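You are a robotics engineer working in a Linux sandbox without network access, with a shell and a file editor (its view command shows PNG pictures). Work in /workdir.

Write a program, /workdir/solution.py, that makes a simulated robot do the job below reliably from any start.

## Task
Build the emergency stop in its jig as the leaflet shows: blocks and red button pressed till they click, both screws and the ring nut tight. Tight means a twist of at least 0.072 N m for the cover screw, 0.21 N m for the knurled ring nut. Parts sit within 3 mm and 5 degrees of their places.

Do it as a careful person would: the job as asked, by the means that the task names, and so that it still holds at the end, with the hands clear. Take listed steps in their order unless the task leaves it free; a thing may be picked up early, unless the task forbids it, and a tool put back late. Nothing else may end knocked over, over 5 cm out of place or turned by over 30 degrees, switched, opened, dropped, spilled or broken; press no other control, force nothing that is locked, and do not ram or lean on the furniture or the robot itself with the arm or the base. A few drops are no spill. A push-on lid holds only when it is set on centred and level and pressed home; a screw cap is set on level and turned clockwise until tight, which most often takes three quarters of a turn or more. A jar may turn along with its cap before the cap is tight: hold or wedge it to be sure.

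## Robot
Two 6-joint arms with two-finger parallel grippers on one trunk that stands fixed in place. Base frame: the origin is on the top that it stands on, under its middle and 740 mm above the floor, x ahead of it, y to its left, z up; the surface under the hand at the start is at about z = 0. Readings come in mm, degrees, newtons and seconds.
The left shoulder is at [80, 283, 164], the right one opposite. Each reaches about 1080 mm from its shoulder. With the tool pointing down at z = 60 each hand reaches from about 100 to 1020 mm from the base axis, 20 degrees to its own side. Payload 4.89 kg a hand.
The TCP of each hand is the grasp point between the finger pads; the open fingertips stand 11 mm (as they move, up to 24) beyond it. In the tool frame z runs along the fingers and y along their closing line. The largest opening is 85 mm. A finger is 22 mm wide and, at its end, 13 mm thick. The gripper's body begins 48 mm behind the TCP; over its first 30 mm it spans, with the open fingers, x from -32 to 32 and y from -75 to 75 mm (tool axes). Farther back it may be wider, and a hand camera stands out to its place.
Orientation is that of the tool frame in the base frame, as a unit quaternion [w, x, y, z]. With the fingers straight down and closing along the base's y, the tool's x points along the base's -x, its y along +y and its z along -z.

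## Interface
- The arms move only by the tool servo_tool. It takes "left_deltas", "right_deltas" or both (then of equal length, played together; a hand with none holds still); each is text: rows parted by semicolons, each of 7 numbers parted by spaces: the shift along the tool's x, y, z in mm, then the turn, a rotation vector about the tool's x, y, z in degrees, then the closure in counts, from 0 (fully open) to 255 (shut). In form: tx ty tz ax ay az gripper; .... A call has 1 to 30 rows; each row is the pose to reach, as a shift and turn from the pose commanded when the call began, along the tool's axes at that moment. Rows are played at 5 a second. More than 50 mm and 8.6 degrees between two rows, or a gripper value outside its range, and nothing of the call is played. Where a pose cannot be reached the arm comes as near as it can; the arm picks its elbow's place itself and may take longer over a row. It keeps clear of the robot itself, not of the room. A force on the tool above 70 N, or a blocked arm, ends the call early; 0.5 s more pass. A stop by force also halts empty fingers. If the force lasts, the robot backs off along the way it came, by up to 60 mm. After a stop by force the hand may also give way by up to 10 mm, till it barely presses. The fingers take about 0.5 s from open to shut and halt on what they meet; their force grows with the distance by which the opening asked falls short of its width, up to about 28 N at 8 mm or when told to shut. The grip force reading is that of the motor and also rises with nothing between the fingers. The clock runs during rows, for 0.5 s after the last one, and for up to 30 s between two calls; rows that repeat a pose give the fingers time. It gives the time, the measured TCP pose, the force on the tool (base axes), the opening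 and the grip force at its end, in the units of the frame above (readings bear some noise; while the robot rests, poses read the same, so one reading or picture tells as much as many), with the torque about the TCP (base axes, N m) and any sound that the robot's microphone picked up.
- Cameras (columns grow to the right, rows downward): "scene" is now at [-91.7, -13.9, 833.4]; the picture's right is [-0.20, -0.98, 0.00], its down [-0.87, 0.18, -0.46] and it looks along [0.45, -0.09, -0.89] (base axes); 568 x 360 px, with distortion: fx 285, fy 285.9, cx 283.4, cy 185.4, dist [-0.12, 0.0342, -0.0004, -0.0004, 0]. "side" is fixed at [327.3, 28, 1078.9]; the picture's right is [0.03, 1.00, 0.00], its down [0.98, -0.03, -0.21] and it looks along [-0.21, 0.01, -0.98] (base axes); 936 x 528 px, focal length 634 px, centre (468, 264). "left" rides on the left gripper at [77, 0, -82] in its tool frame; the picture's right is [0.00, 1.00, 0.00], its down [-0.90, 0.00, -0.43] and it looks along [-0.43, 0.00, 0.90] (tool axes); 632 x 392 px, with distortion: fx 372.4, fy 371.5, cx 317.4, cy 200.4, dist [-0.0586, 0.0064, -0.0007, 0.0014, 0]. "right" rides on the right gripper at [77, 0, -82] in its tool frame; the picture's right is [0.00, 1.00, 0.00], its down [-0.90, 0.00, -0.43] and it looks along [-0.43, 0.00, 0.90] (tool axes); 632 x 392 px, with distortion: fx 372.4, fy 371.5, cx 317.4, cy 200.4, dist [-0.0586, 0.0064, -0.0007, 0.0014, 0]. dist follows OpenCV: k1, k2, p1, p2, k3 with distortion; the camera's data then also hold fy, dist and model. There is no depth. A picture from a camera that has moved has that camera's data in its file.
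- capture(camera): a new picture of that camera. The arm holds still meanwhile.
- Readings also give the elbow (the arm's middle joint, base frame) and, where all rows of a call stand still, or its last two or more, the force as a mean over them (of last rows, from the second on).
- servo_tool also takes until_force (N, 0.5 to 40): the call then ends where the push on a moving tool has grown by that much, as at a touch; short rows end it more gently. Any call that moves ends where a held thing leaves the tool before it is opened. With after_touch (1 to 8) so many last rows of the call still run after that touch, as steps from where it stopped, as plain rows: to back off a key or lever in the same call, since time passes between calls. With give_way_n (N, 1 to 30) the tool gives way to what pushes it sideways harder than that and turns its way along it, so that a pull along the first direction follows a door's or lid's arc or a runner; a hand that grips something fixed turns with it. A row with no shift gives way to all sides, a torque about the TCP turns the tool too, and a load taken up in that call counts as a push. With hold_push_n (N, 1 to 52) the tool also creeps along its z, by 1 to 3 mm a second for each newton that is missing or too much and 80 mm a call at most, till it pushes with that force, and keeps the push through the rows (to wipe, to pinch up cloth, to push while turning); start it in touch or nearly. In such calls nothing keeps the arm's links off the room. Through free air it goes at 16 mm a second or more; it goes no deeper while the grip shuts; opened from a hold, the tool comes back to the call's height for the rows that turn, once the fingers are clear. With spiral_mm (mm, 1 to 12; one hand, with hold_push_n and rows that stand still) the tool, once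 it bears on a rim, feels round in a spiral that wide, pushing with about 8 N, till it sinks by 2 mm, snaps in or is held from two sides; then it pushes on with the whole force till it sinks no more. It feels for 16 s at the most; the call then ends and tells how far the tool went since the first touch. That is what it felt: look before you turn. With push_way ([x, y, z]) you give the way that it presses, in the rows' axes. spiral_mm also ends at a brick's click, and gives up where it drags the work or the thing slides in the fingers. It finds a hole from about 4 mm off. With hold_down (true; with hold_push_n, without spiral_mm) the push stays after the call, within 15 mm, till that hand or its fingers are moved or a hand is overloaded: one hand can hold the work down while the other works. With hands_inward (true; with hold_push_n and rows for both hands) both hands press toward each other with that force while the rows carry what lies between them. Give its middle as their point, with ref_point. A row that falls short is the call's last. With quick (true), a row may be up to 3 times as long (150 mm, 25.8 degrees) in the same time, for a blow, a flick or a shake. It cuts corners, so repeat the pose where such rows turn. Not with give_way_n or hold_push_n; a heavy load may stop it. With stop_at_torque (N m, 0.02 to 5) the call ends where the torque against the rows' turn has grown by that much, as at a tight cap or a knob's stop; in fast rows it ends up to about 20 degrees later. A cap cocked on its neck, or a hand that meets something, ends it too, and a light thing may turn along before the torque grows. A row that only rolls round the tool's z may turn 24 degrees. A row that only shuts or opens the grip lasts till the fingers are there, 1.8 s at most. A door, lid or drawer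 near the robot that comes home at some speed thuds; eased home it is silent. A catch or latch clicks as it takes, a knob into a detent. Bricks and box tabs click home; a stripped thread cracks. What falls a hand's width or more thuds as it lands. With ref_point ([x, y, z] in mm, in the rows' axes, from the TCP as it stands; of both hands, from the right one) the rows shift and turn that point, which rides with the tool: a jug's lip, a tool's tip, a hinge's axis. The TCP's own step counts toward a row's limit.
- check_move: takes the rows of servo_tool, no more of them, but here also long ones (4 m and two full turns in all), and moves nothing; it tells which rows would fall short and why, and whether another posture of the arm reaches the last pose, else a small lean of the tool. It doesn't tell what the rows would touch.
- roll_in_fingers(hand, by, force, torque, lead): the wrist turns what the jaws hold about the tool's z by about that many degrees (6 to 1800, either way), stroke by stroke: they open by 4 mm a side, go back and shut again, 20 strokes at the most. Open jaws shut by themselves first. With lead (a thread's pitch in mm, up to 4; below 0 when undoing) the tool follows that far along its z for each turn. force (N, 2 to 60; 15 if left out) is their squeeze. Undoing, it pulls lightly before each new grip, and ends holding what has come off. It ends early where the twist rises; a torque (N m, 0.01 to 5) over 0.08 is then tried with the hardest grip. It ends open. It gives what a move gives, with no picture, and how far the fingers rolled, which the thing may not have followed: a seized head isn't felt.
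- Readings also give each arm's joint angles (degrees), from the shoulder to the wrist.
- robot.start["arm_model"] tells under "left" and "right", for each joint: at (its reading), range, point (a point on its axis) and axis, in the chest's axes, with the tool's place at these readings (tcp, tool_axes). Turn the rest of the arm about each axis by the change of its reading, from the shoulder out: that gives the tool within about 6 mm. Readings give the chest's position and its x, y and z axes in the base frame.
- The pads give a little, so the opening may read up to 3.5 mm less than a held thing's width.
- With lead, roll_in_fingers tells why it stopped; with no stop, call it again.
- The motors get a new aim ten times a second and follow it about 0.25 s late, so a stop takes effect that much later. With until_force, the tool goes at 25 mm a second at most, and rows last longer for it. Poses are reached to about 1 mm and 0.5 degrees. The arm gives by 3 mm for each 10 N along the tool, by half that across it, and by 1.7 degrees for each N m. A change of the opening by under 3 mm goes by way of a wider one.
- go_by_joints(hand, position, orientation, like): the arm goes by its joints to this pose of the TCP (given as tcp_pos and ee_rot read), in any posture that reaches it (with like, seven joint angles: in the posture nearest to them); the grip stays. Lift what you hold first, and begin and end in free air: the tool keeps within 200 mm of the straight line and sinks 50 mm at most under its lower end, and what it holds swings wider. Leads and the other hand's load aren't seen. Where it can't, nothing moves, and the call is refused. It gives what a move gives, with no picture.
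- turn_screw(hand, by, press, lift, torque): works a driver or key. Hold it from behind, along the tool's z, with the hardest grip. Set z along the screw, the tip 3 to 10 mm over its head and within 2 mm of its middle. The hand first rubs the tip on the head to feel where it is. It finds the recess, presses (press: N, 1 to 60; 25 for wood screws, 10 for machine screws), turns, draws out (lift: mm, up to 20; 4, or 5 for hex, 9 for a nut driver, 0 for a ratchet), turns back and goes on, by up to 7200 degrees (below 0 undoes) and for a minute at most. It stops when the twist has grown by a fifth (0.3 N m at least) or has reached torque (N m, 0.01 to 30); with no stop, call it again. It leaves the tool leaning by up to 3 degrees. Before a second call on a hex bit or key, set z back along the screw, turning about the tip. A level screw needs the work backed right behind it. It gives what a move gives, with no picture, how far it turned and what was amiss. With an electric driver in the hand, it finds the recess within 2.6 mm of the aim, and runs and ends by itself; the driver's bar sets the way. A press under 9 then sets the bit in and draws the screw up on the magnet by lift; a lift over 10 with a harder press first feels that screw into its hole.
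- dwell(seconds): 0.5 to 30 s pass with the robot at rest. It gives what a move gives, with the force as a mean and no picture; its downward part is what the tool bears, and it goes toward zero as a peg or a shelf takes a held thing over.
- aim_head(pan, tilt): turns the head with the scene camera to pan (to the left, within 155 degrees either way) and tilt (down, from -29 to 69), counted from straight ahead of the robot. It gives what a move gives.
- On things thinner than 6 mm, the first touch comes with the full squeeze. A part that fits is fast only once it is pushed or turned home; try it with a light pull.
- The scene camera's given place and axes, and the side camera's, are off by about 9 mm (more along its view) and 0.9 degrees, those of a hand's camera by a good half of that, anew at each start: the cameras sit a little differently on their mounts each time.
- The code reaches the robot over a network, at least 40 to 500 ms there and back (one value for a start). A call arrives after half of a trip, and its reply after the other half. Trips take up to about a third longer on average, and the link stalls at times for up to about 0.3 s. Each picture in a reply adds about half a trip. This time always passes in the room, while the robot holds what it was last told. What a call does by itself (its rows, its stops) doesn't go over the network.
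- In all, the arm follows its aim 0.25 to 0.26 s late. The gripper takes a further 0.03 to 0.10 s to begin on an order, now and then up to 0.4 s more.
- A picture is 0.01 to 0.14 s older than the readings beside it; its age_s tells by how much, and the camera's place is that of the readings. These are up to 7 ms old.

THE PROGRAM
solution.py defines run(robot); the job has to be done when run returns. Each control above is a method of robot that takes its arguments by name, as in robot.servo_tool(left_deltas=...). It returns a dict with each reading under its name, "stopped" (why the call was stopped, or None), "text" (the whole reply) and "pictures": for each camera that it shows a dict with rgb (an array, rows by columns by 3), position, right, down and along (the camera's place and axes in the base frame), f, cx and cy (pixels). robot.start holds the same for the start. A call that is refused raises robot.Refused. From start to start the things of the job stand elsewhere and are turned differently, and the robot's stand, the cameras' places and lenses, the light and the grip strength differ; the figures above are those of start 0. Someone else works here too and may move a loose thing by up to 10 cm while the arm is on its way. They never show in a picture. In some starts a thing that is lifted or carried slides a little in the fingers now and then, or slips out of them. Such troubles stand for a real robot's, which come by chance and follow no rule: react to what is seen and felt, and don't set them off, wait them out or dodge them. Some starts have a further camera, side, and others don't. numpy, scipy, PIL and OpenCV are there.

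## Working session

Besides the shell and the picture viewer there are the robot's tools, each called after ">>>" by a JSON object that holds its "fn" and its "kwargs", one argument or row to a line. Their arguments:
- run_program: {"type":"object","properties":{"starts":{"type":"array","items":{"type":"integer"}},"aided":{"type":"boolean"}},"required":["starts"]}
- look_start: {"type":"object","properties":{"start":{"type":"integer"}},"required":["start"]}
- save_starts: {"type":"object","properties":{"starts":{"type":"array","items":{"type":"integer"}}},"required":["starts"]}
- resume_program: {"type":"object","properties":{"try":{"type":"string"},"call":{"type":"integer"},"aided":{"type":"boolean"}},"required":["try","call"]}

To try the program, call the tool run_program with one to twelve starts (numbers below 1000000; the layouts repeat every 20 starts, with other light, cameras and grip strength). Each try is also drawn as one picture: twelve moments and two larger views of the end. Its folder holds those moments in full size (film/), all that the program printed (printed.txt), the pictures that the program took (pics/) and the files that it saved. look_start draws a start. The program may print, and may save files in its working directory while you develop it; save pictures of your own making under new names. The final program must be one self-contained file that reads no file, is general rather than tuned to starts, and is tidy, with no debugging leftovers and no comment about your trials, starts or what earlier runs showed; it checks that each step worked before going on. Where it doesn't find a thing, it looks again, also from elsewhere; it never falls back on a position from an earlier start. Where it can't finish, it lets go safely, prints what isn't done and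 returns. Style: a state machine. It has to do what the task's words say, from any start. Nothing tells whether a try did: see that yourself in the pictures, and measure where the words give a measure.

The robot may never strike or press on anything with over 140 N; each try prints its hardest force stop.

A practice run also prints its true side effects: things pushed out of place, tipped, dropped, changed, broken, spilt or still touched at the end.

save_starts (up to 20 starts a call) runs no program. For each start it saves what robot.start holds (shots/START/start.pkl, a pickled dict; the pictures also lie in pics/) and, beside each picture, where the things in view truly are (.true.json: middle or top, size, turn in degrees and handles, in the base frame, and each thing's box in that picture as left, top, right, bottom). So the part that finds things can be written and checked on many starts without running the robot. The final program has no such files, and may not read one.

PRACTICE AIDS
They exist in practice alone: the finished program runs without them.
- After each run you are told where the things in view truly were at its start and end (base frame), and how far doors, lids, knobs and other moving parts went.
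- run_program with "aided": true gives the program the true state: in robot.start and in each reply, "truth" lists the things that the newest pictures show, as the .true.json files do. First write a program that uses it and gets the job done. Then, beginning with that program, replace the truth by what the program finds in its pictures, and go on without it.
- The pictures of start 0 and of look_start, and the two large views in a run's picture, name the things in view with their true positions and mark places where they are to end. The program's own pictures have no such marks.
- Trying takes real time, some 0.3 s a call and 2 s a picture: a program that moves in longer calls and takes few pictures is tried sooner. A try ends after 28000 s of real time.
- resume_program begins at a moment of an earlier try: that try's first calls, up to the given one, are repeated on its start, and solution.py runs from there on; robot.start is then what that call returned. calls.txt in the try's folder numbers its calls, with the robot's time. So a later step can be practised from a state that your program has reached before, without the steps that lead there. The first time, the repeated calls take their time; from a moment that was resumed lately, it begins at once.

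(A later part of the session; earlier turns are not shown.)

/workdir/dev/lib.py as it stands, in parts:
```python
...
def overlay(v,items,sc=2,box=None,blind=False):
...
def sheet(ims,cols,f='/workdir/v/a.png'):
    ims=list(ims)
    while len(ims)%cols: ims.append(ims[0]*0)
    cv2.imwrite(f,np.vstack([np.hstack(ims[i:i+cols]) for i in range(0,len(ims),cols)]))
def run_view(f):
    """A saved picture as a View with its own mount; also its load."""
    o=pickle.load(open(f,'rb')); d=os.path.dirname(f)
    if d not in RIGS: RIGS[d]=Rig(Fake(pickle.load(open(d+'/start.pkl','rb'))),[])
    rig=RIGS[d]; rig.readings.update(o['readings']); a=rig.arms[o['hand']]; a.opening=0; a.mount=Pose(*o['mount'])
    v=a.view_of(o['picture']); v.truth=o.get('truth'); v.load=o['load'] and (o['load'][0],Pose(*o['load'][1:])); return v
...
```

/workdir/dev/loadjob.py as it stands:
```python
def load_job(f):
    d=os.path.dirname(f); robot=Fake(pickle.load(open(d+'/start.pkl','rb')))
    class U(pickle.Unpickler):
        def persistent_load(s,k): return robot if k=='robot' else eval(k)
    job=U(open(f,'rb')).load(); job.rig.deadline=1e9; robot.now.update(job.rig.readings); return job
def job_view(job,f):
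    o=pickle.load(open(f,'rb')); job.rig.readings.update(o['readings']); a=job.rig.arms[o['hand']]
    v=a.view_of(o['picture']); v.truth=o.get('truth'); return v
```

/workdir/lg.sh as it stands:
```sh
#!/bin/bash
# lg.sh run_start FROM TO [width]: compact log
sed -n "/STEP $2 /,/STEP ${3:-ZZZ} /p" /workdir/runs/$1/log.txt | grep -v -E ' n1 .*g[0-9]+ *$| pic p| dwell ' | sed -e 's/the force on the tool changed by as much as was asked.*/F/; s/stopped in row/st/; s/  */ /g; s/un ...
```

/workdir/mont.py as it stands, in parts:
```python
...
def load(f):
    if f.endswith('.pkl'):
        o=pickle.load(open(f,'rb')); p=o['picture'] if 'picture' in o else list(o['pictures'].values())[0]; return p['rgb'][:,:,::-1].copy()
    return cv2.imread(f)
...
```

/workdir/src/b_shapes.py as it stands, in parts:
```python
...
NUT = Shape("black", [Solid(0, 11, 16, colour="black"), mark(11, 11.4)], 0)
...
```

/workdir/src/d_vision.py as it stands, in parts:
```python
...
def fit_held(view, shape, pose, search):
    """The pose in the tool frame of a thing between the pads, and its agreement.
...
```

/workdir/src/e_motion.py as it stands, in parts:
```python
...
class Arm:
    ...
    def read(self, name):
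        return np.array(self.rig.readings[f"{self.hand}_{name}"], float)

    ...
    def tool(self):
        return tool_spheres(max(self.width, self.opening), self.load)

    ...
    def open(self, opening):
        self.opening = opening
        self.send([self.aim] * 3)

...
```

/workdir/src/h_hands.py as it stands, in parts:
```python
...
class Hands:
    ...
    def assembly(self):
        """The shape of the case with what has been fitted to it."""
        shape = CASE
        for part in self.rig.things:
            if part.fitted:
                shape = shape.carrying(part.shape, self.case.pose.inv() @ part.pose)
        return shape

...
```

```bash
cd /workdir && for f in runs/03[89]_* runs/040_*; do echo -n "$(basename $f): "; awk '/^STEP RETURN_DRIVER/{print last; exit} /twist/{if (match($0,/\[[-0-9., ]*\]$/)) last=substr($0,RSTART)}' $f/log.txt | tr '\n' ' '; done; echo; for s in 201 209 200; do echo == $s; ./lg.sh 042_start$s FIRST_SCREW TIGHTEN_FIRST_SCREW 150 | grep -E 'STEP|roll|TAP|grip' | cut -c1-150; done
```

```text
038_start0: [104.0, 102.0] 038_start1: [-106.0, 84.0] 038_start2: 038_start3: 038_start4: [106.0, 104.0] 038_start6: [105.0, 113.0] 039_start10: [109.0, 107.0] 039_start11: 039_start12: [109.0, 109.0] 039_start13: [107.0, 105.0] 039_start14: 039_start15: [106.0, 108.0] 039_start16: 039_start17: [104.0, -73.0] 039_start5: [102.0, 110.0] 039_start7: [103.0, 106.0] 039_start8: 039_start9: [106.0, 106.0] 040_start102: 040_start103: [106.0, 104.0] 040_start108: 040_start11: [-102.0, 110.0] 040_start117: [88.0, 106.0] 040_start14: [-41.0, 111.0] 040_start16: [104.0, 109.0] 040_start18: 040_start19: [-12.0, -103.0] 040_start2: 040_start3: [106.0] 040_start8: 
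== 201
STEP FIRST_SCREW call 131 t322 real 437
 grip first screw right y-30 l0 w9 o27.0 c27 end [130. 0.8 90. ] y120 l0
 TAP first screw False from [ 0.2 -0.4 43. ] to [ 0.2 -0.3 39.5] tool[ 0.4 -0. 0. ]
 TAP first screw False from [-0.8 0.2 43. ] to [ 0.7 1. 39.3] tool[-0.5 -1.1 0. ]
 TAP first screw False from [-0.5 -0.5 43.4] to [-0.2 -0.4 39.4] tool[0.2 0.4 0. ]
 TAP first screw True from [-0.4 -0.5 42.9] to [-0.4 0.6 8.8] tool[-0.8 0. -0. ]
STEP RUN_FIRST_SCREW call 153 t370 real 490
 #161 t398 roll_ r n1 [129.7 0.7 89.5] y-60 l0.5 F[ 0.7 0.5 -0.5] w15.1 g0  rolled: 360.0 | strokes: 3
 #169 t429 roll_ r n1 [130.7 0.2 88.4] y-60 l0.5 F[-0.3 -1.3 0.6] w14.9 g0  rolled: 360.0 | strokes: 3
 #173 t455 roll_ r n1 [129.5 1.4 89.2] y-60 l0.2 F[-0.4 -0.2 -0.2] w14.2 g0  rolled: 360.0 | strokes: 3
 #177 t482 roll_ r n1 [129.8 0.5 88.7] y-60 l0.3 F[1.3 0.1 0.1] w14.3 g0  rolled: 360.0 | strokes: 3
 #181 t509 roll_ r n1 [129.4 1.1 89.6] y-60 l0.3 F[-0.4 -0.1 -0.1] w14.5 g0  rolled: 360.0 | strokes: 3
 #185 t534 roll_ r n1 [130.7 0.6 90. ] y30 l0.3 F[-0.2 0.5 -0.1] w14.1 g0  rolled: 270.0 | strokes: 3
STEP SECOND_SCREW call 187 t539 real 638
 grip second screw left y-150 l0 w9 o27.0 c34 end [130. 98.8 90. ] y-120 l0
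 TAP second screw False from [-0.1 -0.1 43.1] to [ 0.6 -0.1 37.9] tool[0.3 0.6 0. ]
 TAP second screw False from [-0.7 0.5 43.6] to [-1. 1.1 38.1] tool[ 0.5 -1.4 0. ]
 TAP second screw True from [ 0.1 -1.7 42.2] to [-0.4 -1.6 8.4] tool[-1.5 0.5 -0. ]
STEP RUN_SECOND_SCREW call 210 t588 real 702
 #216 t622 roll_ l n1 [130.5 98.8 88.2] y-120 l0.2 F[-0.3 0.7 0.2] w14.8 g0  rolled: 360.0 | strokes: 3
 #219 t650 roll_ l n1 [129.9 98.8 88.7] y-120 l0.5 F[ 0.3 1. -0.6] w14.8 g0  rolled: 360.0 | strokes: 3
 #222 t679 roll_ l n1 [130.4 99. 89.7] y-120 l0.6 F[-0.5 -0.5 -0.5] w14.3 g0  rolled: 360.0 | strokes: 3
 #225 t708 roll_ l n1 [130.1 98.5 88.7] y-120 l0.1 F[-0.1 0.3 0.8] w14.7 g0  rolled: 360.0 | strokes: 3
 #231 t740 roll_ l n1 [130.9 99.2 88.9] y-120 l0.7 F[-0.3 0.3 -0.1] w14.3 g0  rolled: 360.0 | strokes: 3
 #235 t762 roll_ l n1 [130. 98.8 92.4] y-131 l0.0 F[-0.3 -0.6 -0.4] w12.5 g0  rolled: 3.0 | strokes: 3 | stopped: it turns too hard, or the strokes sl
 #239 t791 roll_ l n1 [129.2 98.9 88.5] y-27 l0.3 F[-0.6 0.5 0.7] w14.2 g0  rolled: 267.0 | strokes: 3
STEP TIGHTEN_FIRST_SCREW call 241 t796 real 1022
== 209
STEP FIRST_SCREW call 127 t329 real 436
 grip first screw right y90 l0 w9 o27.0 c27 end [130. 1. 90.] y120 l0
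 TAP first screw True from [ 0.5 0.7 41.9] to [ 0.7 -0.1 9.3] tool[ 0.4 -0.5 0. ]
STEP RUN_FIRST_SCREW call 141 t366 real 476
 #145 t390 roll_ r n1 [130.1 1.7 89.5] y-60 l0.3 F[ 0.2 -0.6 0. ] w14.7 g0  rolled: 360.0 | strokes: 3
 #149 t416 roll_ r n1 [130.1 1.3 89.1] y-60 l0.0 F[-0.7 0.9 -0.1] w14.7 g0  rolled: 360.0 | strokes: 3
 #153 t442 roll_ r n1 [129.7 0.9 89.6] y-60 l0.1 F[-0.4 -0.3 -1.1] w15.0 g0  rolled: 360.0 | strokes: 3
 #157 t468 roll_ r n1 [129.4 0.9 89.8] y-60 l0.1 F[0.6 0.1 0.3] w14.7 g0  rolled: 360.0 | strokes: 3
 #167 t500 roll_ r n1 [130. 1.1 89.5] y-60 l0.1 F[ 0.7 -0.9 0.3] w14.9 g0  rolled: 360.0 | strokes: 3
 #172 t526 roll_ r n1 [130. 0.6 89.2] y30 l0.2 F[ 0.7 0.3 -0.3] w14.7 g0  rolled: 270.0 | strokes: 3
STEP SECOND_SCREW call 174 t531 real 629
 grip second screw left y0 l0 w9 o27.0 c34 end [129.8 99. 90. ] y-180 l0
 TAP second screw True from [ 0.4 -0.3 43.8] to [ 1.1 -0.2 10.1] tool[1.1 0.2 0. ]
STEP RUN_SECOND_SCREW call 192 t582 real 680
 #196 t632 roll_ l n1 [130. 99. 88.3] y-47 l0.1 F[0.4 0. 0.8] w14.2 g0  rolled: 320.0 | strokes: 5 | stopped: TWIST
 #199 t663 roll_ l n1 [129.8 99. 89. ] y-120 l0.1 F[-0.9 -0.5 -0.5] w14.8 g0  rolled: 360.0 | strokes: 3
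 #201 t698 roll_ l n1 [129.6 98.7 88.3] y-39 l0.1 F[-0.2 -0.2 0.4] w14.8 g0  rolled: 323.0 | strokes: 4 | stopped: TWIST
 #204 t729 roll_ l n1 [130.2 98.8 89.3] y-120 l0.2 F[ 0.3 0.3 -0.5] w14.4 g0  rolled: 360.0 | strokes: 3
 #208 t759 roll_ l n1 [130.1 99.1 88.8] y-120 l0.5 F[-0.5 -0.3 0.2] w14.3 g0  rolled: 360.0 | strokes: 3
 #213 t789 roll_ l n1 [129.8 99.4 88.3] y-107 l0.2 F[0.1 0.6 0.6] w14.5 g0  rolled: 347.0 | strokes: 3
STEP TIGHTEN_FIRST_SCREW call 215 t792 real 1072
== 200
STEP FIRST_SCREW call 122 t272 real 413
 grip first screw right y90 l0 w9 o27.0 c27 end [130. 1. 90.] y120 l0
 TAP first screw True from [-1.2 0.5 42.7] to [-0.9 -0.1 9. ] tool[-0.4 0.8 -0. ]
STEP RUN_FIRST_SCREW call 136 t306 real 448
 #141 t330 roll_ r n1 [130.2 1. 89.1] y-60 l0.3 F[-0.9 -0.3 0.3] w14.9 g0  rolled: 360.0 | strokes: 3
 #145 t356 roll_ r n1 [130. 1.6 89.2] y-60 l0.3 F[ 0.5 -0.2 0.3] w15.2 g0  rolled: 360.0 | strokes: 3
 #149 t381 roll_ r n1 [130. 1.1 89.1] y-60 l0.4 F[-0.1 -0.8 0.5] w14.8 g0  rolled: 360.0 | strokes: 3
 #153 t407 roll_ r n1 [129.8 1. 88.7] y-60 l0.3 F[0.2 0. 0.3] w14.7 g0  rolled: 360.0 | strokes: 3
 #158 t434 roll_ r n1 [130.6 1.3 89.1] y-60 l0.3 F[-0.3 0. -0.3] w14.9 g0  rolled: 360.0 | strokes: 3
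 #162 t458 roll_ r n1 [130.3 1. 89.9] y30 l0.5 F[-0.1 -0.7 -0.1] w14.3 g0  rolled: 270.0 | strokes: 3
STEP SECOND_SCREW call 164 t462 real 585
 grip second screw left y-165 l0 w9 o27.0 c32 end [129.9 99. 90. ] y-135 l0
 TAP second screw True from [ 1.7 0.1 43.1] to [1.8 1.1 9.5] tool[2.1 0.5 0. ]
STEP RUN_SECOND_SCREW call 180 t502 real 623
 #184 t534 roll_ l n1 [130.5 99.6 89.1] y-120 l0.5 F[ 0.5 -0.1 0.2] w14.6 g0  rolled: 360.0 | strokes: 3
 #188 t562 roll_ l n1 [129.8 99.6 88.5] y-121 l0.5 F[-0.3 0.2 -0.8] w14.8 g0  rolled: 360.0 | strokes: 3
 #193 t592 roll_ l n1 [129.9 98.3 88.8] y-120 l0.1 F[0.2 0.2 0.2] w14.9 g0  rolled: 360.0 | strokes: 4
 #198 t622 roll_ l n1 [129.5 98.6 89.1] y-121 l0.3 F[-0.1 0. -0.9] w14.5 g0  rolled: 360.0 | strokes: 3
 #202 t650 roll_ l n1 [129.6 98.4 89. ] y-120 l0.1 F[-0.1 0.2 -0.1] w14.2 g0  rolled: 360.0 | strokes: 3
 #205 t678 roll_ l n1 [129.7 98.6 89.5] y-30 l0.3 F[-0.7 0.1 1. ] w14.6 g0  rolled: 270.0 | strokes: 3
STEP TIGHTEN_FIRST_SCREW call 207 t682 real 874
```

```bash
cd /workdir && for s in 040_start19 040_start14 040_start11; do echo == $s; ./lg.sh $s TIGHTEN_FIRST_SCREW RETURN_DRIVER 150 | grep -E 'STEP|twist' | sed 's/tip \[[^]]*\]//' | tr '\n' ';' | sed 's/ twist//g'; echo; done; echo; grep -h 'TAP.*screw True' runs/040_start{19,14,11,16,103}/log.txt | cut -c1-120
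```

```text
== 040_start19
STEP TIGHTEN_FIRST_SCREW call 198 t677 real 923; -0.008 wt 1.0  [94.0]; 0.002 wt -8.1  [34.0, -1.0]; 0.018 wt -0.1  [4.0, -1.0]; 0.080 wt -7.3  [0.0, -1.0]; 0.104 wt -9.4  [-4.0, -1.0]; 0.122 wt -9.9  [-8.0, -1.0]; 0.142 wt -7.6  [-12.0, -2.0]; 0.002 wt 0.6  [-12.0, -2.0];STEP TIGHTEN_SECOND_SCREW call 267 t803 real 1063; 0.000 wt 0.9  [-12.0, -2.0]; -0.006 wt -6.7  [-12.0, -34.0]; 0.044 wt -7.0  [-12.0, -85.0]; 0.022 wt -0.3  [-12.0, -94.0]; 0.116 wt -9.3  [-12.0, -97.0]; 0.112 wt -9.2  [-12.0, -101.0]; 0.140 wt -7.1  [-12.0, -103.0]; -0.002 wt 0.7  [-12.0, -103.0];STEP RETURN_DRIVER call 319 t882 real 1152;
== 040_start14
STEP TIGHTEN_FIRST_SCREW call 183 t687 real 952; -0.008 wt 0.6  [64.0, 178.0]; -0.004 wt -7.4  [26.0, 178.0]; 0.040 wt -9.4  [-24.0, 178.0]; 0.018 wt -0.5  [-30.0, 178.0]; 0.066 wt -9.7  [-33.0, 178.0]; 0.116 wt -7.0  [-37.0, 177.0]; 0.136 wt -7.4  [-41.0, 177.0]; 0.002 wt 1.1  [-41.0, 177.0];STEP TIGHTEN_SECOND_SCREW call 254 t821 real 1105; 0.000 wt 0.8  [-41.0, 177.0]; 0.040 wt -8.0  [-41.0, 125.0]; 0.018 wt 0.3  [-41.0, 114.0]; 0.148 wt -10.6  [-41.0, 111.0]; 0.002 wt 1.0  [-41.0, 111.0];STEP RETURN_DRIVER call 289 t877 real 1169;
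== 040_start11
STEP TIGHTEN_FIRST_SCREW call 223 t848 real 1046;STEP TIGHTEN_FIRST_SCREW call 231 t867 real 1065; -0.006 wt 0.8  [6.0, -141.0]; 0.014 wt -6.8  [-53.0, -141.0]; 0.038 wt 0.1  [-87.0, -141.0]; 0.044 wt -7.9  [-90.0, -141.0]; 0.086 wt -7.6  [-94.0, -141.0]; 0.090 wt -7.5  [-98.0, -141.0]; 0.130 wt -7.3  [-102.0, -141.0]; -0.006 wt 0.6  [-102.0, -141.0];STEP TIGHTEN_SECOND_SCREW call 311 t1028 real 1245; 0.006 wt 0.7  [-102.0, -141.0]; -0.002 wt -8.1  [-102.0, 161.0]; 0.004 wt -0.5  [-102.0, 128.0]; 0.064 wt -7.5  [-102.0, 125.0]; 0.042 wt -7.7  [-102.0, 121.0]; 0.110 wt -7.2  [-102.0, 117.0]; 0.126 wt -7.2  [-102.0, 113.0]; 0.146 wt -7.4  [-102.0, 110.0]; 0.012 wt 1.1  [-102.0, 110.0];STEP RETURN_DRIVER call 369 t1124 real 1376;

 TAP first screw True from [-1.5  1.  43.2] to [-1.3  1.3  9.2] tool[-1.8  0.5 -0. ]
 TAP second screw True from [ 1.7 -0.8 43.3] to [ 1.5 -0.6  9.3] tool[-1.5 -0.5 -0. ]
 TAP first screw True from [ 0.1  0.9 42.9] to [0.7 0.6 9.3] tool[-0.7  0.6 -0. ]
 TAP second screw True from [ 0.9 -0.6 42.6] to [0.8 0.  9.6] tool[ 0.5 -0.6  0. ]
 TAP first screw True from [-0.3 -0.3 43. ] to [-0.4  0.1  9.1] tool[-0.4  0.  -0. ]
 TAP second screw True from [-0.5  1.1 43.2] to [0.6 1.8 9. ] tool[ 1.7 -0.8 -0. ]
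 TAP first screw True from [-0.5 -0.3 43.7] to [0.5 0.7 9.1] tool[ 0.8 -0.4  0. ]
 TAP second screw True from [-0.4 -0.3 44. ] to [ 0.1 -0.5  8.8] tool[-0.5  0.2  0. ]
 TAP first screw True from [ 0.2 -0.4 42.9] to [ 0.6 -0.1  9.8] tool[0.5 0.3 0. ]
 TAP second screw True from [-0.5  0.6 43.3] to [-0.8  0.9  9.9] tool[-0.5 -1.1 -0. ]
```

```bash
cd /workdir && ./lg.sh 042_start209 RETURN_DRIVER RING 170 | head -24; echo =====;  ./lg.sh 042_start202 SECOND_CONTACT TERMINAL 170 | head -48
```

```text
STEP RETURN_DRIVER call 361 t1037 real 1353
 #362 t1051 r n25 [257.3 66. 274. ] y-88 l37.8 F[-0.5 0.5 -1.4] w32.0 g40 
 #363 t1053 r n7 [282.2 58.5 277.7] y-120 l45.4 F[ 0.1 -0.2 -1.6] w32.0 g40 
 held screwdriver d[ 0.2 0.2 -0.2] rot[-0.1 0.1 -0. ] a0.60 at[ -8.1 0.2 177.8] tilt 41.6 
 #365 t1058 l n13 [331.3 142.9 319.1] y60 l45.9 F[0.4 0.2 0.7] w50.4 g0 
 #366 t1064 l n22 [299.5 89.2 259.2] y60 l46.1 F[ 0.4 -0.4 0.6] w50.4 g0 {'uf': 4} 
 #371 t1069 l n3 [300.4 90.3 260.2] y60 l46.1 F[ 0.6 -1. -0.5] w31.7 g43 
 #372 t1070 r n3 [282.2 58.5 277.6] y-120 l45.5 F[ 0.1 -0.5 0.1] w51.9 g0 
 #373 t1072 r n4 [252.7 5.4 335.7] y-120 l45.7 F[0.3 0.1 0.2] w51.9 g0 
 #374 t1073 l n3 [300.4 90.3 259.7] y60 l46.1 F[-0.3 0. 0.3] w31.7 g44 
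 #375 t1077 r n12 [510.7 -41.6 429.8] y-93 l0.2 F[ 0. -0.6 -0.1] w51.9 g0 
 #376 t1080 l n24 [291.1 -14.8 188.1] y13 l28.2 F[ 0.3 -0.6 0. ] w0.0 g36 st 10 (left hand): the held thing left the tool; the commanded pose is now the measured one
PRINT Trouble with putting the screwdriver back: the screwdriver has left the left hand
STEP RETURN_DRIVER call 376 t1080 real 1413
 #377 t1083 l n8 [290.2 -18.1 104. ] y0 l0.5 F[ 0.6 -0.7 -0.2] w85.2 g0 
 finds screwdriver []
 spot screwdriver False
 #379 t1087 l n14 [292.7 -15.4 104.9] y90 l0.2 F[-0.4 -0.6 0. ] w85.2 g0 
 finds screwdriver []
 spot screwdriver False
 #381 t1090 l n5 [294.4 -50.5 190.2] y90 l0.1 F[ 0.3 -0.5 -0.4] w85.2 g0 
 finds screwdriver [(0.76, 0.43)]
 spot screwdriver (array([201.1, -16.8, 31.7]), -172, 88)
 #383 t1094 l n5 [203.9 -26.9 155.6] y90 l0.1 F[ 0.5 0.4 -0.4] w85.2 g0 
=====
STEP SECOND_CONTACT call 60 t175 real 317
 grip second contact block right y75 l0 w32 o50.0 c10 end [170.1 -54. 60. ] y90 l0
 #61 t182 r n22 [ -29.6 -129.3 156.3] y71 l0.1 F[ 0.1 0.3 -0.2] w50.0 g0 
 #62 t184 r n3 [ -49. -128.3 124.4] y75 l0.5 F[-0.1 -0.4 0.1] w50.0 g0 
 confirm second contact block [ -48.8 -132.7 21. ] y165.0 t0 
 #64 t190 r n19 [ -46.8 -127.5 49.3] y75 l0.2 F[ 0.2 0. -0.3] w50.0 g0 {'uf': 4} 
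 #68 t195 r n3 [ -47.4 -128. 49. ] y75 l0.1 F[-0.6 -1. -0.3] w32.2 g34 
 #69 t197 r n5 [ -47.3 -127.4 94.6] y75 l0.2 F[-0.6 -0.1 0. ] w32.2 g34 
 #70 t200 r n12 [170.9 -54.2 109.8] y90 l0.1 F[ 0.4 0.1 -1. ] w32.2 g33 
 held second contact block d[-0.3 -0.2 -0.1] rot[0. 0.2 0.1] a0.79 at[ 4.6 -0.2 48.9] tilt 0.3 
 case [0.84, 0.32, 0.0] -0.03
 #73 t205 r n11 [170.5 -53.9 72.2] y90 l0.3 F[-0.4 0. 0.9] w32.2 g34 {'uf': 3.0} st 11 (right hand): F
 #75 t208 r n16 [170.5 -54.3 72. ] y90 l0.4 F[-0.6 -1.3 1.9] w32.2 g34 {'uf': 12} st 6 (right hand): F
 TAP second contact block False from [ 0.6 -0.5 15.8] to [ 0.5 0.3 13.1] tool[-0.3 -0.5 0. ]
 #78 t212 r n17 [170.6 -53.6 72.1] y90 l0.1 F[-0.7 -0.7 1.8] w32.2 g34 {'uf': 12} st 7 (right hand): F
 TAP second contact block False from [ 0.8 0.4 16.6] to [ 0.9 0.7 13.2] tool[-0.6 -0.9 0. ]
 #81 t217 r n16 [170.5 -54.7 72.3] y90 l0.4 F[-0.5 0.4 1.9] w32.2 g34 {'uf': 12} st 7 (right hand): F
 TAP second contact block False from [ 0.5 -0.1 16. ] to [ 0.7 -0. 13.4] tool[ 0. -0.7 0. ]
 #84 t221 r n17 [171. -52.2 72.2] y90 l0.6 F[-0.4 0.6 0.2] w32.2 g34 {'uf': 12} st 7 (right hand): F
 TAP second contact block False from [ 1.5 1.3 16.4] to [ 0.8 2.4 13.3] tool[-2.4 -0.8 0. ]
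 #87 t225 r n16 [170.5 -54.7 71.9] y90 l0.2 F[-0.4 0.1 1.6] w32.2 g34 {'uf': 12} st 6 (right hand): F
 TAP second contact block False from [-0.4 -0.3 16. ] to [ 0.7 -0.2 13. ] tool[ 0.2 -0.7 -0. ]
 #90 t229 r n16 [170.5 -54.6 72. ] y90 l0.2 F[-1. 0.7 1.8] w32.2 g34 {'uf': 12} st 6 (right hand): F
 TAP second contact block False from [ 1.6 -0.5 16. ] to [ 0.7 -0.1 13.1] tool[ 0.1 -0.7 -0. ]
 #91 t230 r n1 [171.7 -54.5 75. ] y90 l0.3 F[ 0.3 -1.2 -0.1] w32.2 g33 heard: pop
 #93 t233 r n16 [170.6 -53.3 72. ] y90 l0.2 F[-0.5 0.2 1.4] w32.2 g34 {'uf': 12} heard: snap | st 7 (right hand): F
 TAP second contact block True from [ 0.8 1.1 16.1] to [ 0.8 1.2 13.1] tool[-1.2 -0.8 0. ]
 #94 t235 r n3 [170.6 -53.3 72. ] y90 l0.2 F[-0.5 0.6 0.3] w41.9 g0 
 #95 t236 r n3 [170.3 -52.9 121.2] y90 l0.2 F[-0.1 0.3 0.4] w41.9 g0 
 height -0.3 a0.22
 #97 t238 r n3 [176. -52.4 113.4] y90 l0.2 F[-0.4 0. -0.8] w85.2 g0 
 height 6.4 a0.27
 #99 t243 r n14 [162.8 -52.5 112.6] y180 l0.4 F[ 0.6 -0.5 -1.3] w85.2 g0 
 height 1.3 a0.19
 #101 t245 r n4 [182.7 -52.4 159.4] y-180 l0.3 F[-0.3 0.4 -0.7] w85.2 g0 
 height 3.0 a0.15
 #103 t250 r n14 [176.3 -71.5 159.5] y90 l0.2 F[-0.9 -0.4 -0.3] w85.2 g0 
 height -1.2 a0.22
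PRINT Trouble with the second contact block: the second contact block is not seen in its seat
STEP SECOND_CONTACT call 104 t250 real 383
 #105 t252 r n4 [169.8 -61.7 99.4] y90 l0.2 F[-0.5 -0.2 0.1] w12.3 g0 
 #106 t254 r n6 [169.8 -61.2 78.8] y90 l0.2 F[0.7 0. 0.3] w12.3 g0 {'uf': 3.0} 
 #107 t257 r n11 [170.3 -61.3 63.8] y90 l0.2 F[-0.3 0.4 -0.6] w12.3 g0 {'uf': 18} 
 #108 t259 r n4 [170. -62.1 98.5] y90 l0.1 F[ 0. 0.2 -0.1] w12.3 g0 
 #109 t264 r n21 [169.9 -60.9 99.3] y-74 l0.4 F[ 0. -0.9 -0.2] w12.3 g0 
 #110 t266 r n4 [169.9 -60.8 99.2] y-90 l0.3 F[0.6 0.1 0.2] w12.3 g0 
 #111 t268 r n6 [170.1 -61.4 78.9] y-90 l0.3 F[ 0.9 -0.6 0.6] w12.3 g0 {'uf': 3.0} 
 #112 t271 r n11 [170.4 -61.5 63.8] y-90 l0.3 F[ 0.3 -0.5 0. ] w12.3 g0 {'uf': 18} 
```

View /workdir/runs/042_start209/film.png

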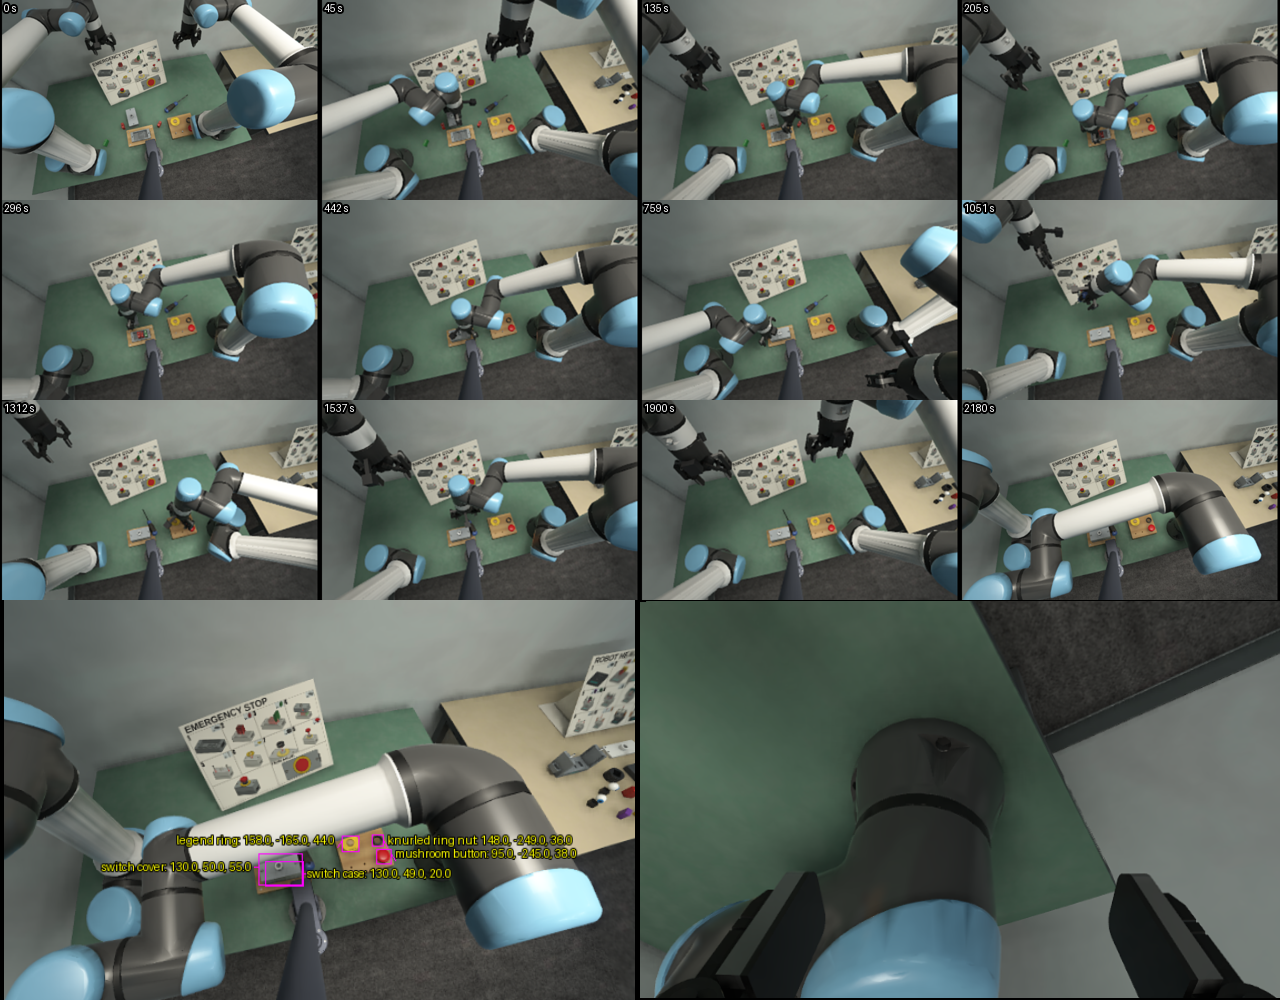

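```bash
cd /workdir && for f in runs/03[89]_* runs/040_* runs/042_*; do x=$(grep -h 'has left the' $f/log.txt | grep PRINT | sed 's/.*: the \(.*\) has left.*/\1/' | tr '\n' ','); [ -n "$x" ] && echo "$(basename $f): $x $(tail -2 $f/log.txt | head -1 | cut -c1-60)"; done; ls -d runs/03[89]_* runs/040_* runs/042_* | wc -l; echo; ./lg.sh 042_start205 RING NUT 150 | head -34
```

```text
038_start3: first contact block,cover, PRINT Not done: the cover, setting in the first screw, runni
038_start6: terminal block, PRINT The emergency stop is built.
039_start13: cover, PRINT The emergency stop is built.
039_start15: ring nut, PRINT The emergency stop is built.
039_start16: first contact block, PRINT Not done: setting in the second screw, running the sec
040_start103: second contact block,screwdriver,ring nut, PRINT The emergency stop is built.
040_start108: screwdriver, PRINT Not done: tightening the second screw, putting the scr
040_start11: screwdriver, PRINT The emergency stop is built.
040_start16: first contact block, PRINT Not done: putting the screwdriver back, the legend rin
040_start18: terminal block, PRINT Not done: the terminal block, the cover, setting in th
040_start2: second screw, PRINT Not done: setting in the second screw, running the sec
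040_start8: screwdriver,  twist 0.000 wt 0.5 tip [  1.7  -0.3 180.8] [108.0, 100.0]
042_start205: screwdriver,legend ring, PRINT Not done: the legend ring, setting on the ring nut, ti
042_start207: ring nut, PRINT The emergency stop is built.
042_start208: ring nut, PRINT The emergency stop is built.
042_start209: screwdriver, PRINT Not done: putting the screwdriver back, the legend rin
042_start210: screwdriver, PRINT Not done: putting the screwdriver back, the legend rin
042_start211: screwdriver, PRINT Not done: setting on the ring nut, tightening the ring
42

STEP RING call 489 t1352 real 1742
 grip legend ring left y45 l0 w54 o72.0 c12 end [130. 49.9 84.5] y45 l0
 #490 t1359 r n7 [130. -36.2 650.2] y152 l0.0 F[-0.1 0.7 0.3] w52.5 g0 
 #491 t1362 l n9 [ 157.7 -164.3 138.2] y45 l0.2 F[0.2 0. 0. ] w72.5 g0 
 confirm legend ring [ 158.2 -164.7 44. ] y90.2 t0 
 #493 t1368 l n20 [ 158.6 -165.6 59.9] y45 l0.2 F[-1.1 0. -0.4] w72.5 g0 {'uf': 4} 
 #496 t1371 l n3 [ 158.4 -164.8 61.2] y45 l0.2 F[0.3 0.6 0.3] w51.9 g23 
 #497 t1373 l n5 [ 158.5 -165.1 106.5] y45 l0.2 F[-0.4 0.3 -0.3] w51.9 g23 
 #498 t1376 l n9 [142.4 -40. 111.8] y45 l0.6 F[0.7 0.3 0.3] w0.1 g17 st 6 (left hand): the held thing left the tool; the commanded pose is now the mea
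PRINT Trouble with the legend ring: the legend ring has left the left hand
STEP RING call 498 t1376 real 1766
 #499 t1378 l n8 [138.9 -41.4 108.4] y90 l0.2 F[ 0.4 -0.5 0.8] w85.2 g0 
 finds legend ring []
 spot legend ring False
 #501 t1383 l n14 [140.6 -37.6 108.6] y0 l0.3 F[-1.4 0.4 0. ] w85.2 g0 
 finds legend ring []
 spot legend ring False
 #503 t1386 l n6 [110.2 -55. 191. ] y30 l0.3 F[-0.2 0.6 0. ] w85.2 g0 
 finds legend ring [(0.9, 0.61)]
 spot legend ring (array([138.2, -49.6, 2. ]), 0, 0)
 #505 t1388 l n4 [129.1 -51.6 128.5] y30 l0.1 F[-0.2 0.2 -0.8] w85.2 g0 
 #507 t1393 l n14 [136.7 -40.6 128.7] y-60 l0.1 F[-0.3 -0.3 -0.3] w85.2 g0 
 #509 t1399 l n21 [144. -57.4 127.9] y150 l0.3 F[-0.6 0.2 -0.3] w85.2 g0 
 examine legend ring None
 finds legend ring []
 spot legend ring False
 #511 t1406 l n21 [127.1 -9.2 192. ] y-60 l0.1 F[-0.4 0.6 -0.1] w85.2 g0 
 finds legend ring []
 spot legend ring False
 #513 t1411 l n18 [229.7 190.2 479.6] y180 l0.2 F[-0.7 -0.1 -0.2] w85.2 g0 
 finds legend ring []
 spot legend ring False
 #515 t1415 r n8 [ 232.7 -189.4 480.3] y180 l0.2 F[-0.1 0.8 -0.3] w84.9 g0 
 finds legend ring []
```

```bash
cd /workdir && ./lg.sh 042_start211 NUT TIGHTEN_NUT 150 | grep -v -E "'uf': (5|10)\}" | head -40;  ./lg.sh 042_start211 NUT TIGHTEN_NUT 150 | grep -v -E "'uf': (5|10)\}" | tail -32
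```

```text
STEP NUT call 436 t1099 real 1371
 grip ring nut left y165 l0 w32 o50.0 c18 end [ 220.1 -100. 99. ] y15 l0
 #437 t1107 l n21 [198.9 146.9 129. ] y-164 l0.4 F[-0.9 0. 0. ] w49.5 g0 
 #438 t1109 l n6 [199.3 195.4 129.8] y165 l0.3 F[ 0. 0.2 -0.5] w49.5 g0 
 confirm ring nut [196.4 195.3 35.5] y89.9 t0 
 #440 t1116 l n19 [196.2 195.2 55.7] y165 l0.3 F[-0.9 -0.1 1.1] w49.5 g0 {'uf': 4} 
 #441 t1117 l n3 [196.1 195.2 55.8] y165 l0.3 F[-0.3 -0.2 0.1] w31.1 g39 
 #442 t1119 l n5 [197.2 195.7 100.9] y165 l0.1 F[-0.7 0.6 1.1] w31.1 g39 
 #443 t1124 l n21 [215. -33.7 116.7] y-32 l0.1 F[-0.1 -0.3 0.5] w31.1 g40 
 #444 t1126 l n8 [ 220.7 -100.2 122. ] y15 l0.3 F[-1.1 -0.3 0.1] w30.7 g40 
 held ring nut d[-0.7 0.1 -0.8] rot[ 0.2 -0.3 0. ] a0.86 at[-0.6 0.1 24.9] tilt 0.6 
 case [0.41, 0.49, 0.0] -0.03
 #447 t1129 l n4 [219.7 -99.9 107.2] y15 l0.4 F[ 0. 0.7 -0.8] w30.7 g40 {'uf': 3.0} 
 TAP ring nut False from [ 0. 0.4 14.5] to [ 0.7 0.9 11. ] tool[-0.9 0.7 -0. ]
 TAP ring nut False from [-0.7 1. 14.7] to [-0.5 0.5 11. ] tool[0.3 0.6 0. ]
 TAP ring nut False from [ 0.4 -0.7 14.1] to [ 0. 0.1 10.9] tool[-0.1 0.1 -0. ]
 TAP ring nut False from [ 1. 0. 15.] to [ 2.2 0.7 10.8] tool[-2.3 0.1 -0. ]
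 TAP ring nut False from [-1. 0.1 15.1] to [-0.6 1.1 11. ] tool[0.3 1.2 0. ]
 TAP ring nut False from [ 0.6 0.3 15.1] to [ 1.7 -0.3 10.9] tool[-1.6 -0.7 -0. ]
 TAP ring nut False from [-0.9 1.8 15. ] to [-0.1 1.7 11. ] tool[-0.4 1.7 0. ]
 TAP ring nut False from [-1.1 -0.7 15. ] to [ 0.5 -0.4 10.9] tool[-0.4 -0.5 -0. ]
 #472 t1158 l n3 [ 219.8 -100.4 120.5] y15 l0.4 F[ 0.3 -0.7 0.4] w30.7 g40 
 held ring nut d[-0. -0. 0.] rot[-0.1 -0.1 0. ] a0.90 at[-0.6 0.1 24.9] tilt 0.2 
 case [0.26, 0.45, 0.0] -0.21
 #475 t1161 l n4 [219.7 -99.9 109.1] y15 l0.4 F[0.4 0.7 0.4] w30.7 g39 {'uf': 3.0} 
 TAP ring nut False from [ 1.1 0. 16.3] to [ 0.4 0. 10.9] tool[-0.4 -0.1 -0. ]
 TAP ring nut False from [-0.5 1.2 15.8] to [-0.3 0.9 11.1] tool[0.1 1. 0. ]
 TAP ring nut False from [ 1.2 -0.1 15. ] to [ 1.1 -2.1 11.1] tool[-0.5 -2.3 0. ]
 TAP ring nut False from [ 0.6 1.2 15.5] to [ 0.7 1.5 10.9] tool[-1. 1.3 -0. ]
 TAP ring nut False from [-1.1 0.4 14.3] to [-0. 1.1 10.9] tool[-0.3 1.1 0. ]
 TAP ring nut False from [ 1.8 -0.6 15.3] to [ 1.5 -1.6 11.2] tool[-1. -2. -0.]
 TAP ring nut False from [-0. 1.8 14.6] to [-0.9 2.8 11. ] tool[0.2 2.9 0. ]
 TAP ring nut False from [-0.5 -1.9 14.7] to [-0.1 -1.9 11. ] tool[ 0.6 -1.8 0. ]
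 #500 t1190 l n3 [ 219.4 -101.7 120.6] y15 l0.5 F[ 0.3 0. -0.2] w30.7 g40 
 held ring nut d[-0. -0. 0.] rot[-0. 0.1 0. ] a0.89 at[-0.7 0.1 24.9] tilt 0.3 
 case [0.27, 0.3, 0.0] -0.1
 #503 t1193 l n4 [ 219.4 -100.5 108.5] y15 l0.4 F[ 0.8 -0.3 0.4] w30.7 g40 {'uf': 3.0} 
 TAP ring nut False from [-0.2 0.1 14.7] to [ 0. -0.1 8. ] tool[ 0. -0.1 -0. ]
 #507 t1198 l n2 [218.7 -99.8 107.3] y15 l0.3 F[-0.1 0. -0.3] w30.7 g40 
 TAP ring nut False from [-0.9 0.4 15.1] to [0.2 0.7 8. ] tool[-0.3 0.6 -0. ]
 finds ring nut []
 spot ring nut False
 #646 t1428 r n14 [ 230.8 -191.8 476.7] y-180 l0.3 F[ 0.1 -1. -0.3] w85.4 g0 
 finds ring nut []
 spot ring nut False
 #648 t1434 r n21 [ 229.6 -188.8 481.8] y15 l0.4 F[ 0.1 -0.3 -0.2] w85.4 g0 
 #649 t1435 r n4 [ 229.4 -189.4 480.3] y0 l0.1 F[-0.2 -0.7 -0.2] w85.4 g0 
 finds ring nut []
 spot ring nut False
 #651 t1439 r n14 [ 200.5 -298.7 481.4] y-90 l0.5 F[ 0. 0.1 -0.5] w85.4 g0 
 finds ring nut []
 spot ring nut False
 #653 t1445 r n21 [ 318.2 -135.4 478.6] y74 l0.3 F[-0.3 -0.1 0.5] w85.4 g0 
 #654 t1446 r n4 [ 329.2 -118.7 479.6] y90 l0.3 F[ 0.2 0.1 -1.2] w85.4 g0 
 finds ring nut [(0.7, 0.64)]
 spot ring nut (array([-336. , 404.4, 16. ]), 172, 90)
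 examine ring nut [-336. 404.4 16. ] y171.7 t90 
 grip ring nut None
 grip ring nut None
 grip ring nut None
 grip ring nut None
PRINT Trouble with setting on the ring nut: no hand can bring the ring nut to its place
PRINT Trouble with emptying the left hand: there is no place to set the ring nut down
 #656 t1455 l n30 [-85.4 169.3 310.9] y-18 l0.2 F[-0.1 0.1 0.5] w30.7 g40 {'uf': 3.0} 
 #657 t1461 l n30 [-84.8 168. 191.1] y-18 l0.2 F[-0.3 1.1 -0.8] w30.7 g40 {'uf': 3.0} 
 #658 t1468 l n30 [-83.4 169.7 71.4] y-18 l0.2 F[-0.2 0.5 -1.2] w30.7 g40 {'uf': 3.0} 
 #659 t1472 l n18 [-83.9 169.6 23.5] y-18 l0.2 F[-0.4 -0.3 0.3] w30.7 g40 {'uf': 3.0} st 14 (left hand): F
 #660 t1473 l n3 [-83.9 169.6 23.4] y-18 l0.2 F[-0.2 -0.3 0.2] w39.9 g0 
 #661 t1474 l n2 [-83.4 170.2 74.5] y-18 l0.2 F[-0.3 -0.2 0.2] w39.9 g0 
 #662 t1477 l n6 [-83.1 170.8 250.8] y-18 l0.2 F[-0.4 0.4 -0.3] w39.9 g0 
PRINT Not done: setting on the ring nut, tightening the ring nut, the red button, the last look at the switch.
END call 662 t1477 real 1934
```

```bash
cd /workdir && grep -h 'TAP ring nut' runs/042_start211/log.txt | awk '{print $4, $0}' | sed 's/.*to \(\[[^]]*\]\).*/\1/' | tr '\n' ' '; echo; for f in runs/03[89]_* runs/040_* runs/042_*; do x=$(grep -h 'TAP ring nut' $f/log.txt | sed 's/.*to \[.* \([-0-9.]*\) *\] tool.*/\1/' | tr '\n' ' '); [ -n "$x" ] && echo "$(basename $f): $x"; done | cut -c1-150; ./lg.sh 042_start211 NUT TIGHTEN_NUT 150 | grep -E "uf': (5|10)\}" | sed -n '17,22p'; ./lg.sh 042_start211 NUT TIGHTEN_NUT 150 | grep -A12 'does not go into' | head -30
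```

```text
[ 0.7  0.9 11. ] [-0.5  0.5 11. ] [ 0.   0.1 10.9] [ 2.2  0.7 10.8] [-0.6  1.1 11. ] [ 1.7 -0.3 10.9] [-0.1  1.7 11. ] [ 0.5 -0.4 10.9] [ 0.4  0.  10.9] [-0.3  0.9 11.1] [ 1.1 -2.1 11.1] [ 0.7  1.5 10.9] [-0.   1.1 10.9] [ 1.5 -1.6 11.2] [-0.9  2.8 11. ] [-0.1 -1.9 11. ] [ 0.  -0.1  8. ] [0.2 0.7 8. ] [-0.1 -1.5  7.9] [0.7 2.  8. ] [-1.1 -0.7  8.1] [ 1.9 -1.   8. ] [0.2 2.9 8. ] [-1.2 -2.   7.9] [-0.3 -1.2 11.3] [ 0.1  1.7 11. ] [ 1.  -1.7 11. ] [ 2.3  1.5 11. ] [-0.6 -0.8 11.1] [ 2.6 -1.3 10.8] [ 0.8  2.  10.9] [-0.  -1.9 10.9] [ 1.1 -0.8 10.8] [-1.   0.  11.3] [ 0.8 -1.5 11.1] [ 1.5  2.2 11.2] [-1.3 -1.6 11.2] [ 2.8 -0.5 10.9] [ 1.   2.4 11.2] [-1.3 -2.9 11.2] 
038_start0:  
038_start1: 11.7 4.2 
038_start4: 11.4 11.5 11.5 11.3 11.4 11.4 11.5 11.6 11.1 11.2 11.3  11.2 11.1 11.3 11.5 11.1 11.1 11.1 10.9 11.1 3.5 
038_start6: 11.6 11.6 3.9 
039_start10: 11.6 3.9 
039_start12: 11.4 3.9 
039_start13: 3.5 
039_start15: 3.7 
039_start17:  
039_start5: 11.8 4.3 
039_start7: 9.4 1.9 
039_start9: 3.9 
040_start103: 3.5 
040_start11: 3.5 
040_start117: 11.2 10.9 3.5 
040_start14: 3.9 
040_start19: 11.4 11.4 11.4 11.6 11.6 3.9 
040_start3: 11.2 11.2 3.8 
042_start204: 11.6  
042_start206: 4.2 
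042_start207: 11.5 4.1 
042_start208: 11.4 11.6 4.1 
042_start211:   10.9 10.8  10.9  10.9 10.9 11.1 11.1 10.9 10.9 11.2     7.9  8.1   7.9 11.3    11.1 10.8 10.9 10.9 10.8 11.3 11.1 11.2 11.2 10.9 11.2 
 #505 t1196 l n11 [ 219.6 -100.5 101. ] y15 l0.4 F[-0.3 1.3 1.2] w30.7 g39 {'uf': 5} st 8 (left hand): F
 #506 t1198 l n8 [ 219.5 -100.5 100.9] y15 l0.3 F[0.3 0. 0.5] w30.7 g40 {'uf': 10} st 5 (left hand): F
 #509 t1202 l n11 [219.6 -99.5 101. ] y15 l0.2 F[0.2 0.6 0.1] w30.7 g40 {'uf': 5} st 7 (left hand): F
 #510 t1203 l n8 [219.7 -99.6 100.9] y15 l0.2 F[ 0.5 -0.3 1.2] w30.7 g40 {'uf': 10} st 5 (left hand): F
 #513 t1207 l n11 [ 219.4 -101.7 100.9] y15 l0.2 F[-0.2 0.2 0.5] w30.7 g40 {'uf': 5} st 7 (left hand): F
 #514 t1209 l n7 [ 219.4 -101.8 100.8] y15 l0.2 F[ 0. -0.3 0.5] w30.7 g40 {'uf': 10} st 4 (left hand): F
PRINT Trouble with setting on the ring nut: the ring nut does not go into its place
PRINT Trouble with emptying the left hand: there is no place to set the ring nut down
STEP NUT call 592 t1302 real 1668
 grip ring nut right y-165 l0 w32 o50.0 c18 end [ 220.1 -100. 99. ] y45 l0
 #593 t1308 l n19 [-83.5 168.9 429.5] y-18 l0.2 F[-0.1 0.4 -0.6] w30.7 g40 
 #594 t1314 r n21 [220.8 76.4 215.7] y132 l0.0 F[ 0.4 -0.7 0.2] w50.3 g0 
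 #595 t1316 r n10 [196.7 196.2 129.1] y-165 l0.0 F[ 0.2 -0.8 -0.1] w50.3 g0 
 confirm ring nut None
 #597 t1319 r n4 [190.4 195.7 110.4] y180 l0.1 F[0.5 0.6 0.5] w85.4 g0 
 finds ring nut []
 spot ring nut False
 #599 t1324 r n20 [193.8 192. 111.9] y21 l0.3 F[-0.4 0.8 0.7] w85.4 g0 
 #600 t1328 r n16 [196.7 190.1 111.6] y-90 l0.3 F[-0.2 -0.4 -0.6] w85.4 g0 
```

```bash
cd /workdir && export OMP_NUM_THREADS=1 OPENBLAS_NUM_THREADS=1 && sed -n '/STEP NUT /,$p' runs/042_start211/log.txt | grep -E 'pic p|held' | head -12 | cut -c1-120; sed -n '/STEP NUT /,$p' runs/038_start4/log.txt | grep -E 'pic p|held| case' | head -12 | cut -c1-170; sed -n '/STEP RING /,/STEP NUT /p' runs/042_start211/log.txt | grep -E 'TAP|held| case|height' | cut -c1-150
```

```text
  #439 pic p050 left
  #445 pic p051 left
 held ring nut d[-0.7  0.1 -0.8] rot[ 0.2 -0.3  0. ] a0.86 at[-0.6  0.1 24.9] tilt 0.6 
  #473 pic p052 left
 held ring nut d[-0. -0.  0.] rot[-0.1 -0.1  0. ] a0.90 at[-0.6  0.1 24.9] tilt 0.2 
  #501 pic p053 left
 held ring nut d[-0. -0.  0.] rot[-0.   0.1  0. ] a0.89 at[-0.7  0.1 24.9] tilt 0.3 
  #537 pic p054 left
 held ring nut d[ 0.1  0.  -3.1] rot[ 0.  -0.1 -0. ] a0.84 at[-0.6  0.1 21.8] tilt 0.4 
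  #565 pic p055 left
 held ring nut d[-0.1  0.  -0. ] rot[ 0.3  0.4 -0. ] a0.85 at[-0.6  0.1 21.8] tilt 0.8 
  #596 pic p056 right
  #341 pic p040 left
  #348 pic p041 left
 held ring nut d[-0.  -0.2  0.5] rot[-0.   0.3  0. ] a0.92 at[-0.5 -0.2 25.9] tilt 0.3 TRUE [129.  51. 102.] y-90.0 t0 err [ 0.6 -0.6 -0.7]
 case [-0.17, -0.27, 0.0] -0.15
  #376 pic p042 left
 held ring nut d[-0.2 -0.   0.2] rot[-0.2 -0.4  0. ] a0.89 at[-0.7 -0.2 26.1] tilt 0.6 TRUE [128.  48. 102.] y-90.0 t0 err [ 1.   0.1 -0.8]
 case [-0.12, -0.28, 0.0] -0.11
  #404 pic p043 left
 held ring nut d[-0.1  0.   0.2] rot[ 0.1 -0.4 -0. ] a0.92 at[-0.9 -0.2 26.3] tilt 0.3 TRUE [128.  48. 103.] y-90.0 t1 err [ 1.5 -0.  -1. ]
 case [0.15, -0.38, 0.0] -0.24
  #451 pic p044 left
  #458 pic p045 left
 held legend ring d[-0.3  0.2  0.4] rot[-0.1 -0.1 -0. ] a0.78 at[-0.5  0.2 19.3] tilt 0.3 
 case [0.39, 0.33, 0.0] -0.57
 TAP legend ring True from [ 1.   1.1 18.6] to [ 0.3 -0.   1.4] tool[-0.3 -0.   0. ]
 height -0.8 a0.92
```

```bash
cd /workdir && export OMP_NUM_THREADS=1 OPENBLAS_NUM_THREADS=1 && cat > /tmp/t3.py <<'EOF'
exec(open('/workdir/dev/lib.py').read()); exec(open('/workdir/dev/loadjob.py').read())
ims=[]
for r,ps in (('042_start211',(51,52,54)),('042_start206',None)):
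    job=load_job(sorted(glob.glob(f'/workdir/runs/{r}/job_*[0-9]_NUT.pkl'))[0])
    if ps is None:
        ps=[int(f[-7:-4]) for f in sorted(glob.glob(f'/workdir/runs/{r}/p*.pkl')) if (lambda o:o['load'] and 'nut' in o['load'][0])(pickle.load(open(f,'rb')))][:1]
    for p in ps:
        v=run_view(f'/workdir/runs/{r}/p{p:03d}.pkl'); pose,a=fit_held(v,NUT,v.load[1],True)
        im=overlay(v,[(NUT,v.tool@pose),(job.hands.assembly(),job.case.pose)],3,620); ims.append(im)
sheet(ims,2)
EOF
python3 /tmp/t3.py
```

```text
(no output)
```

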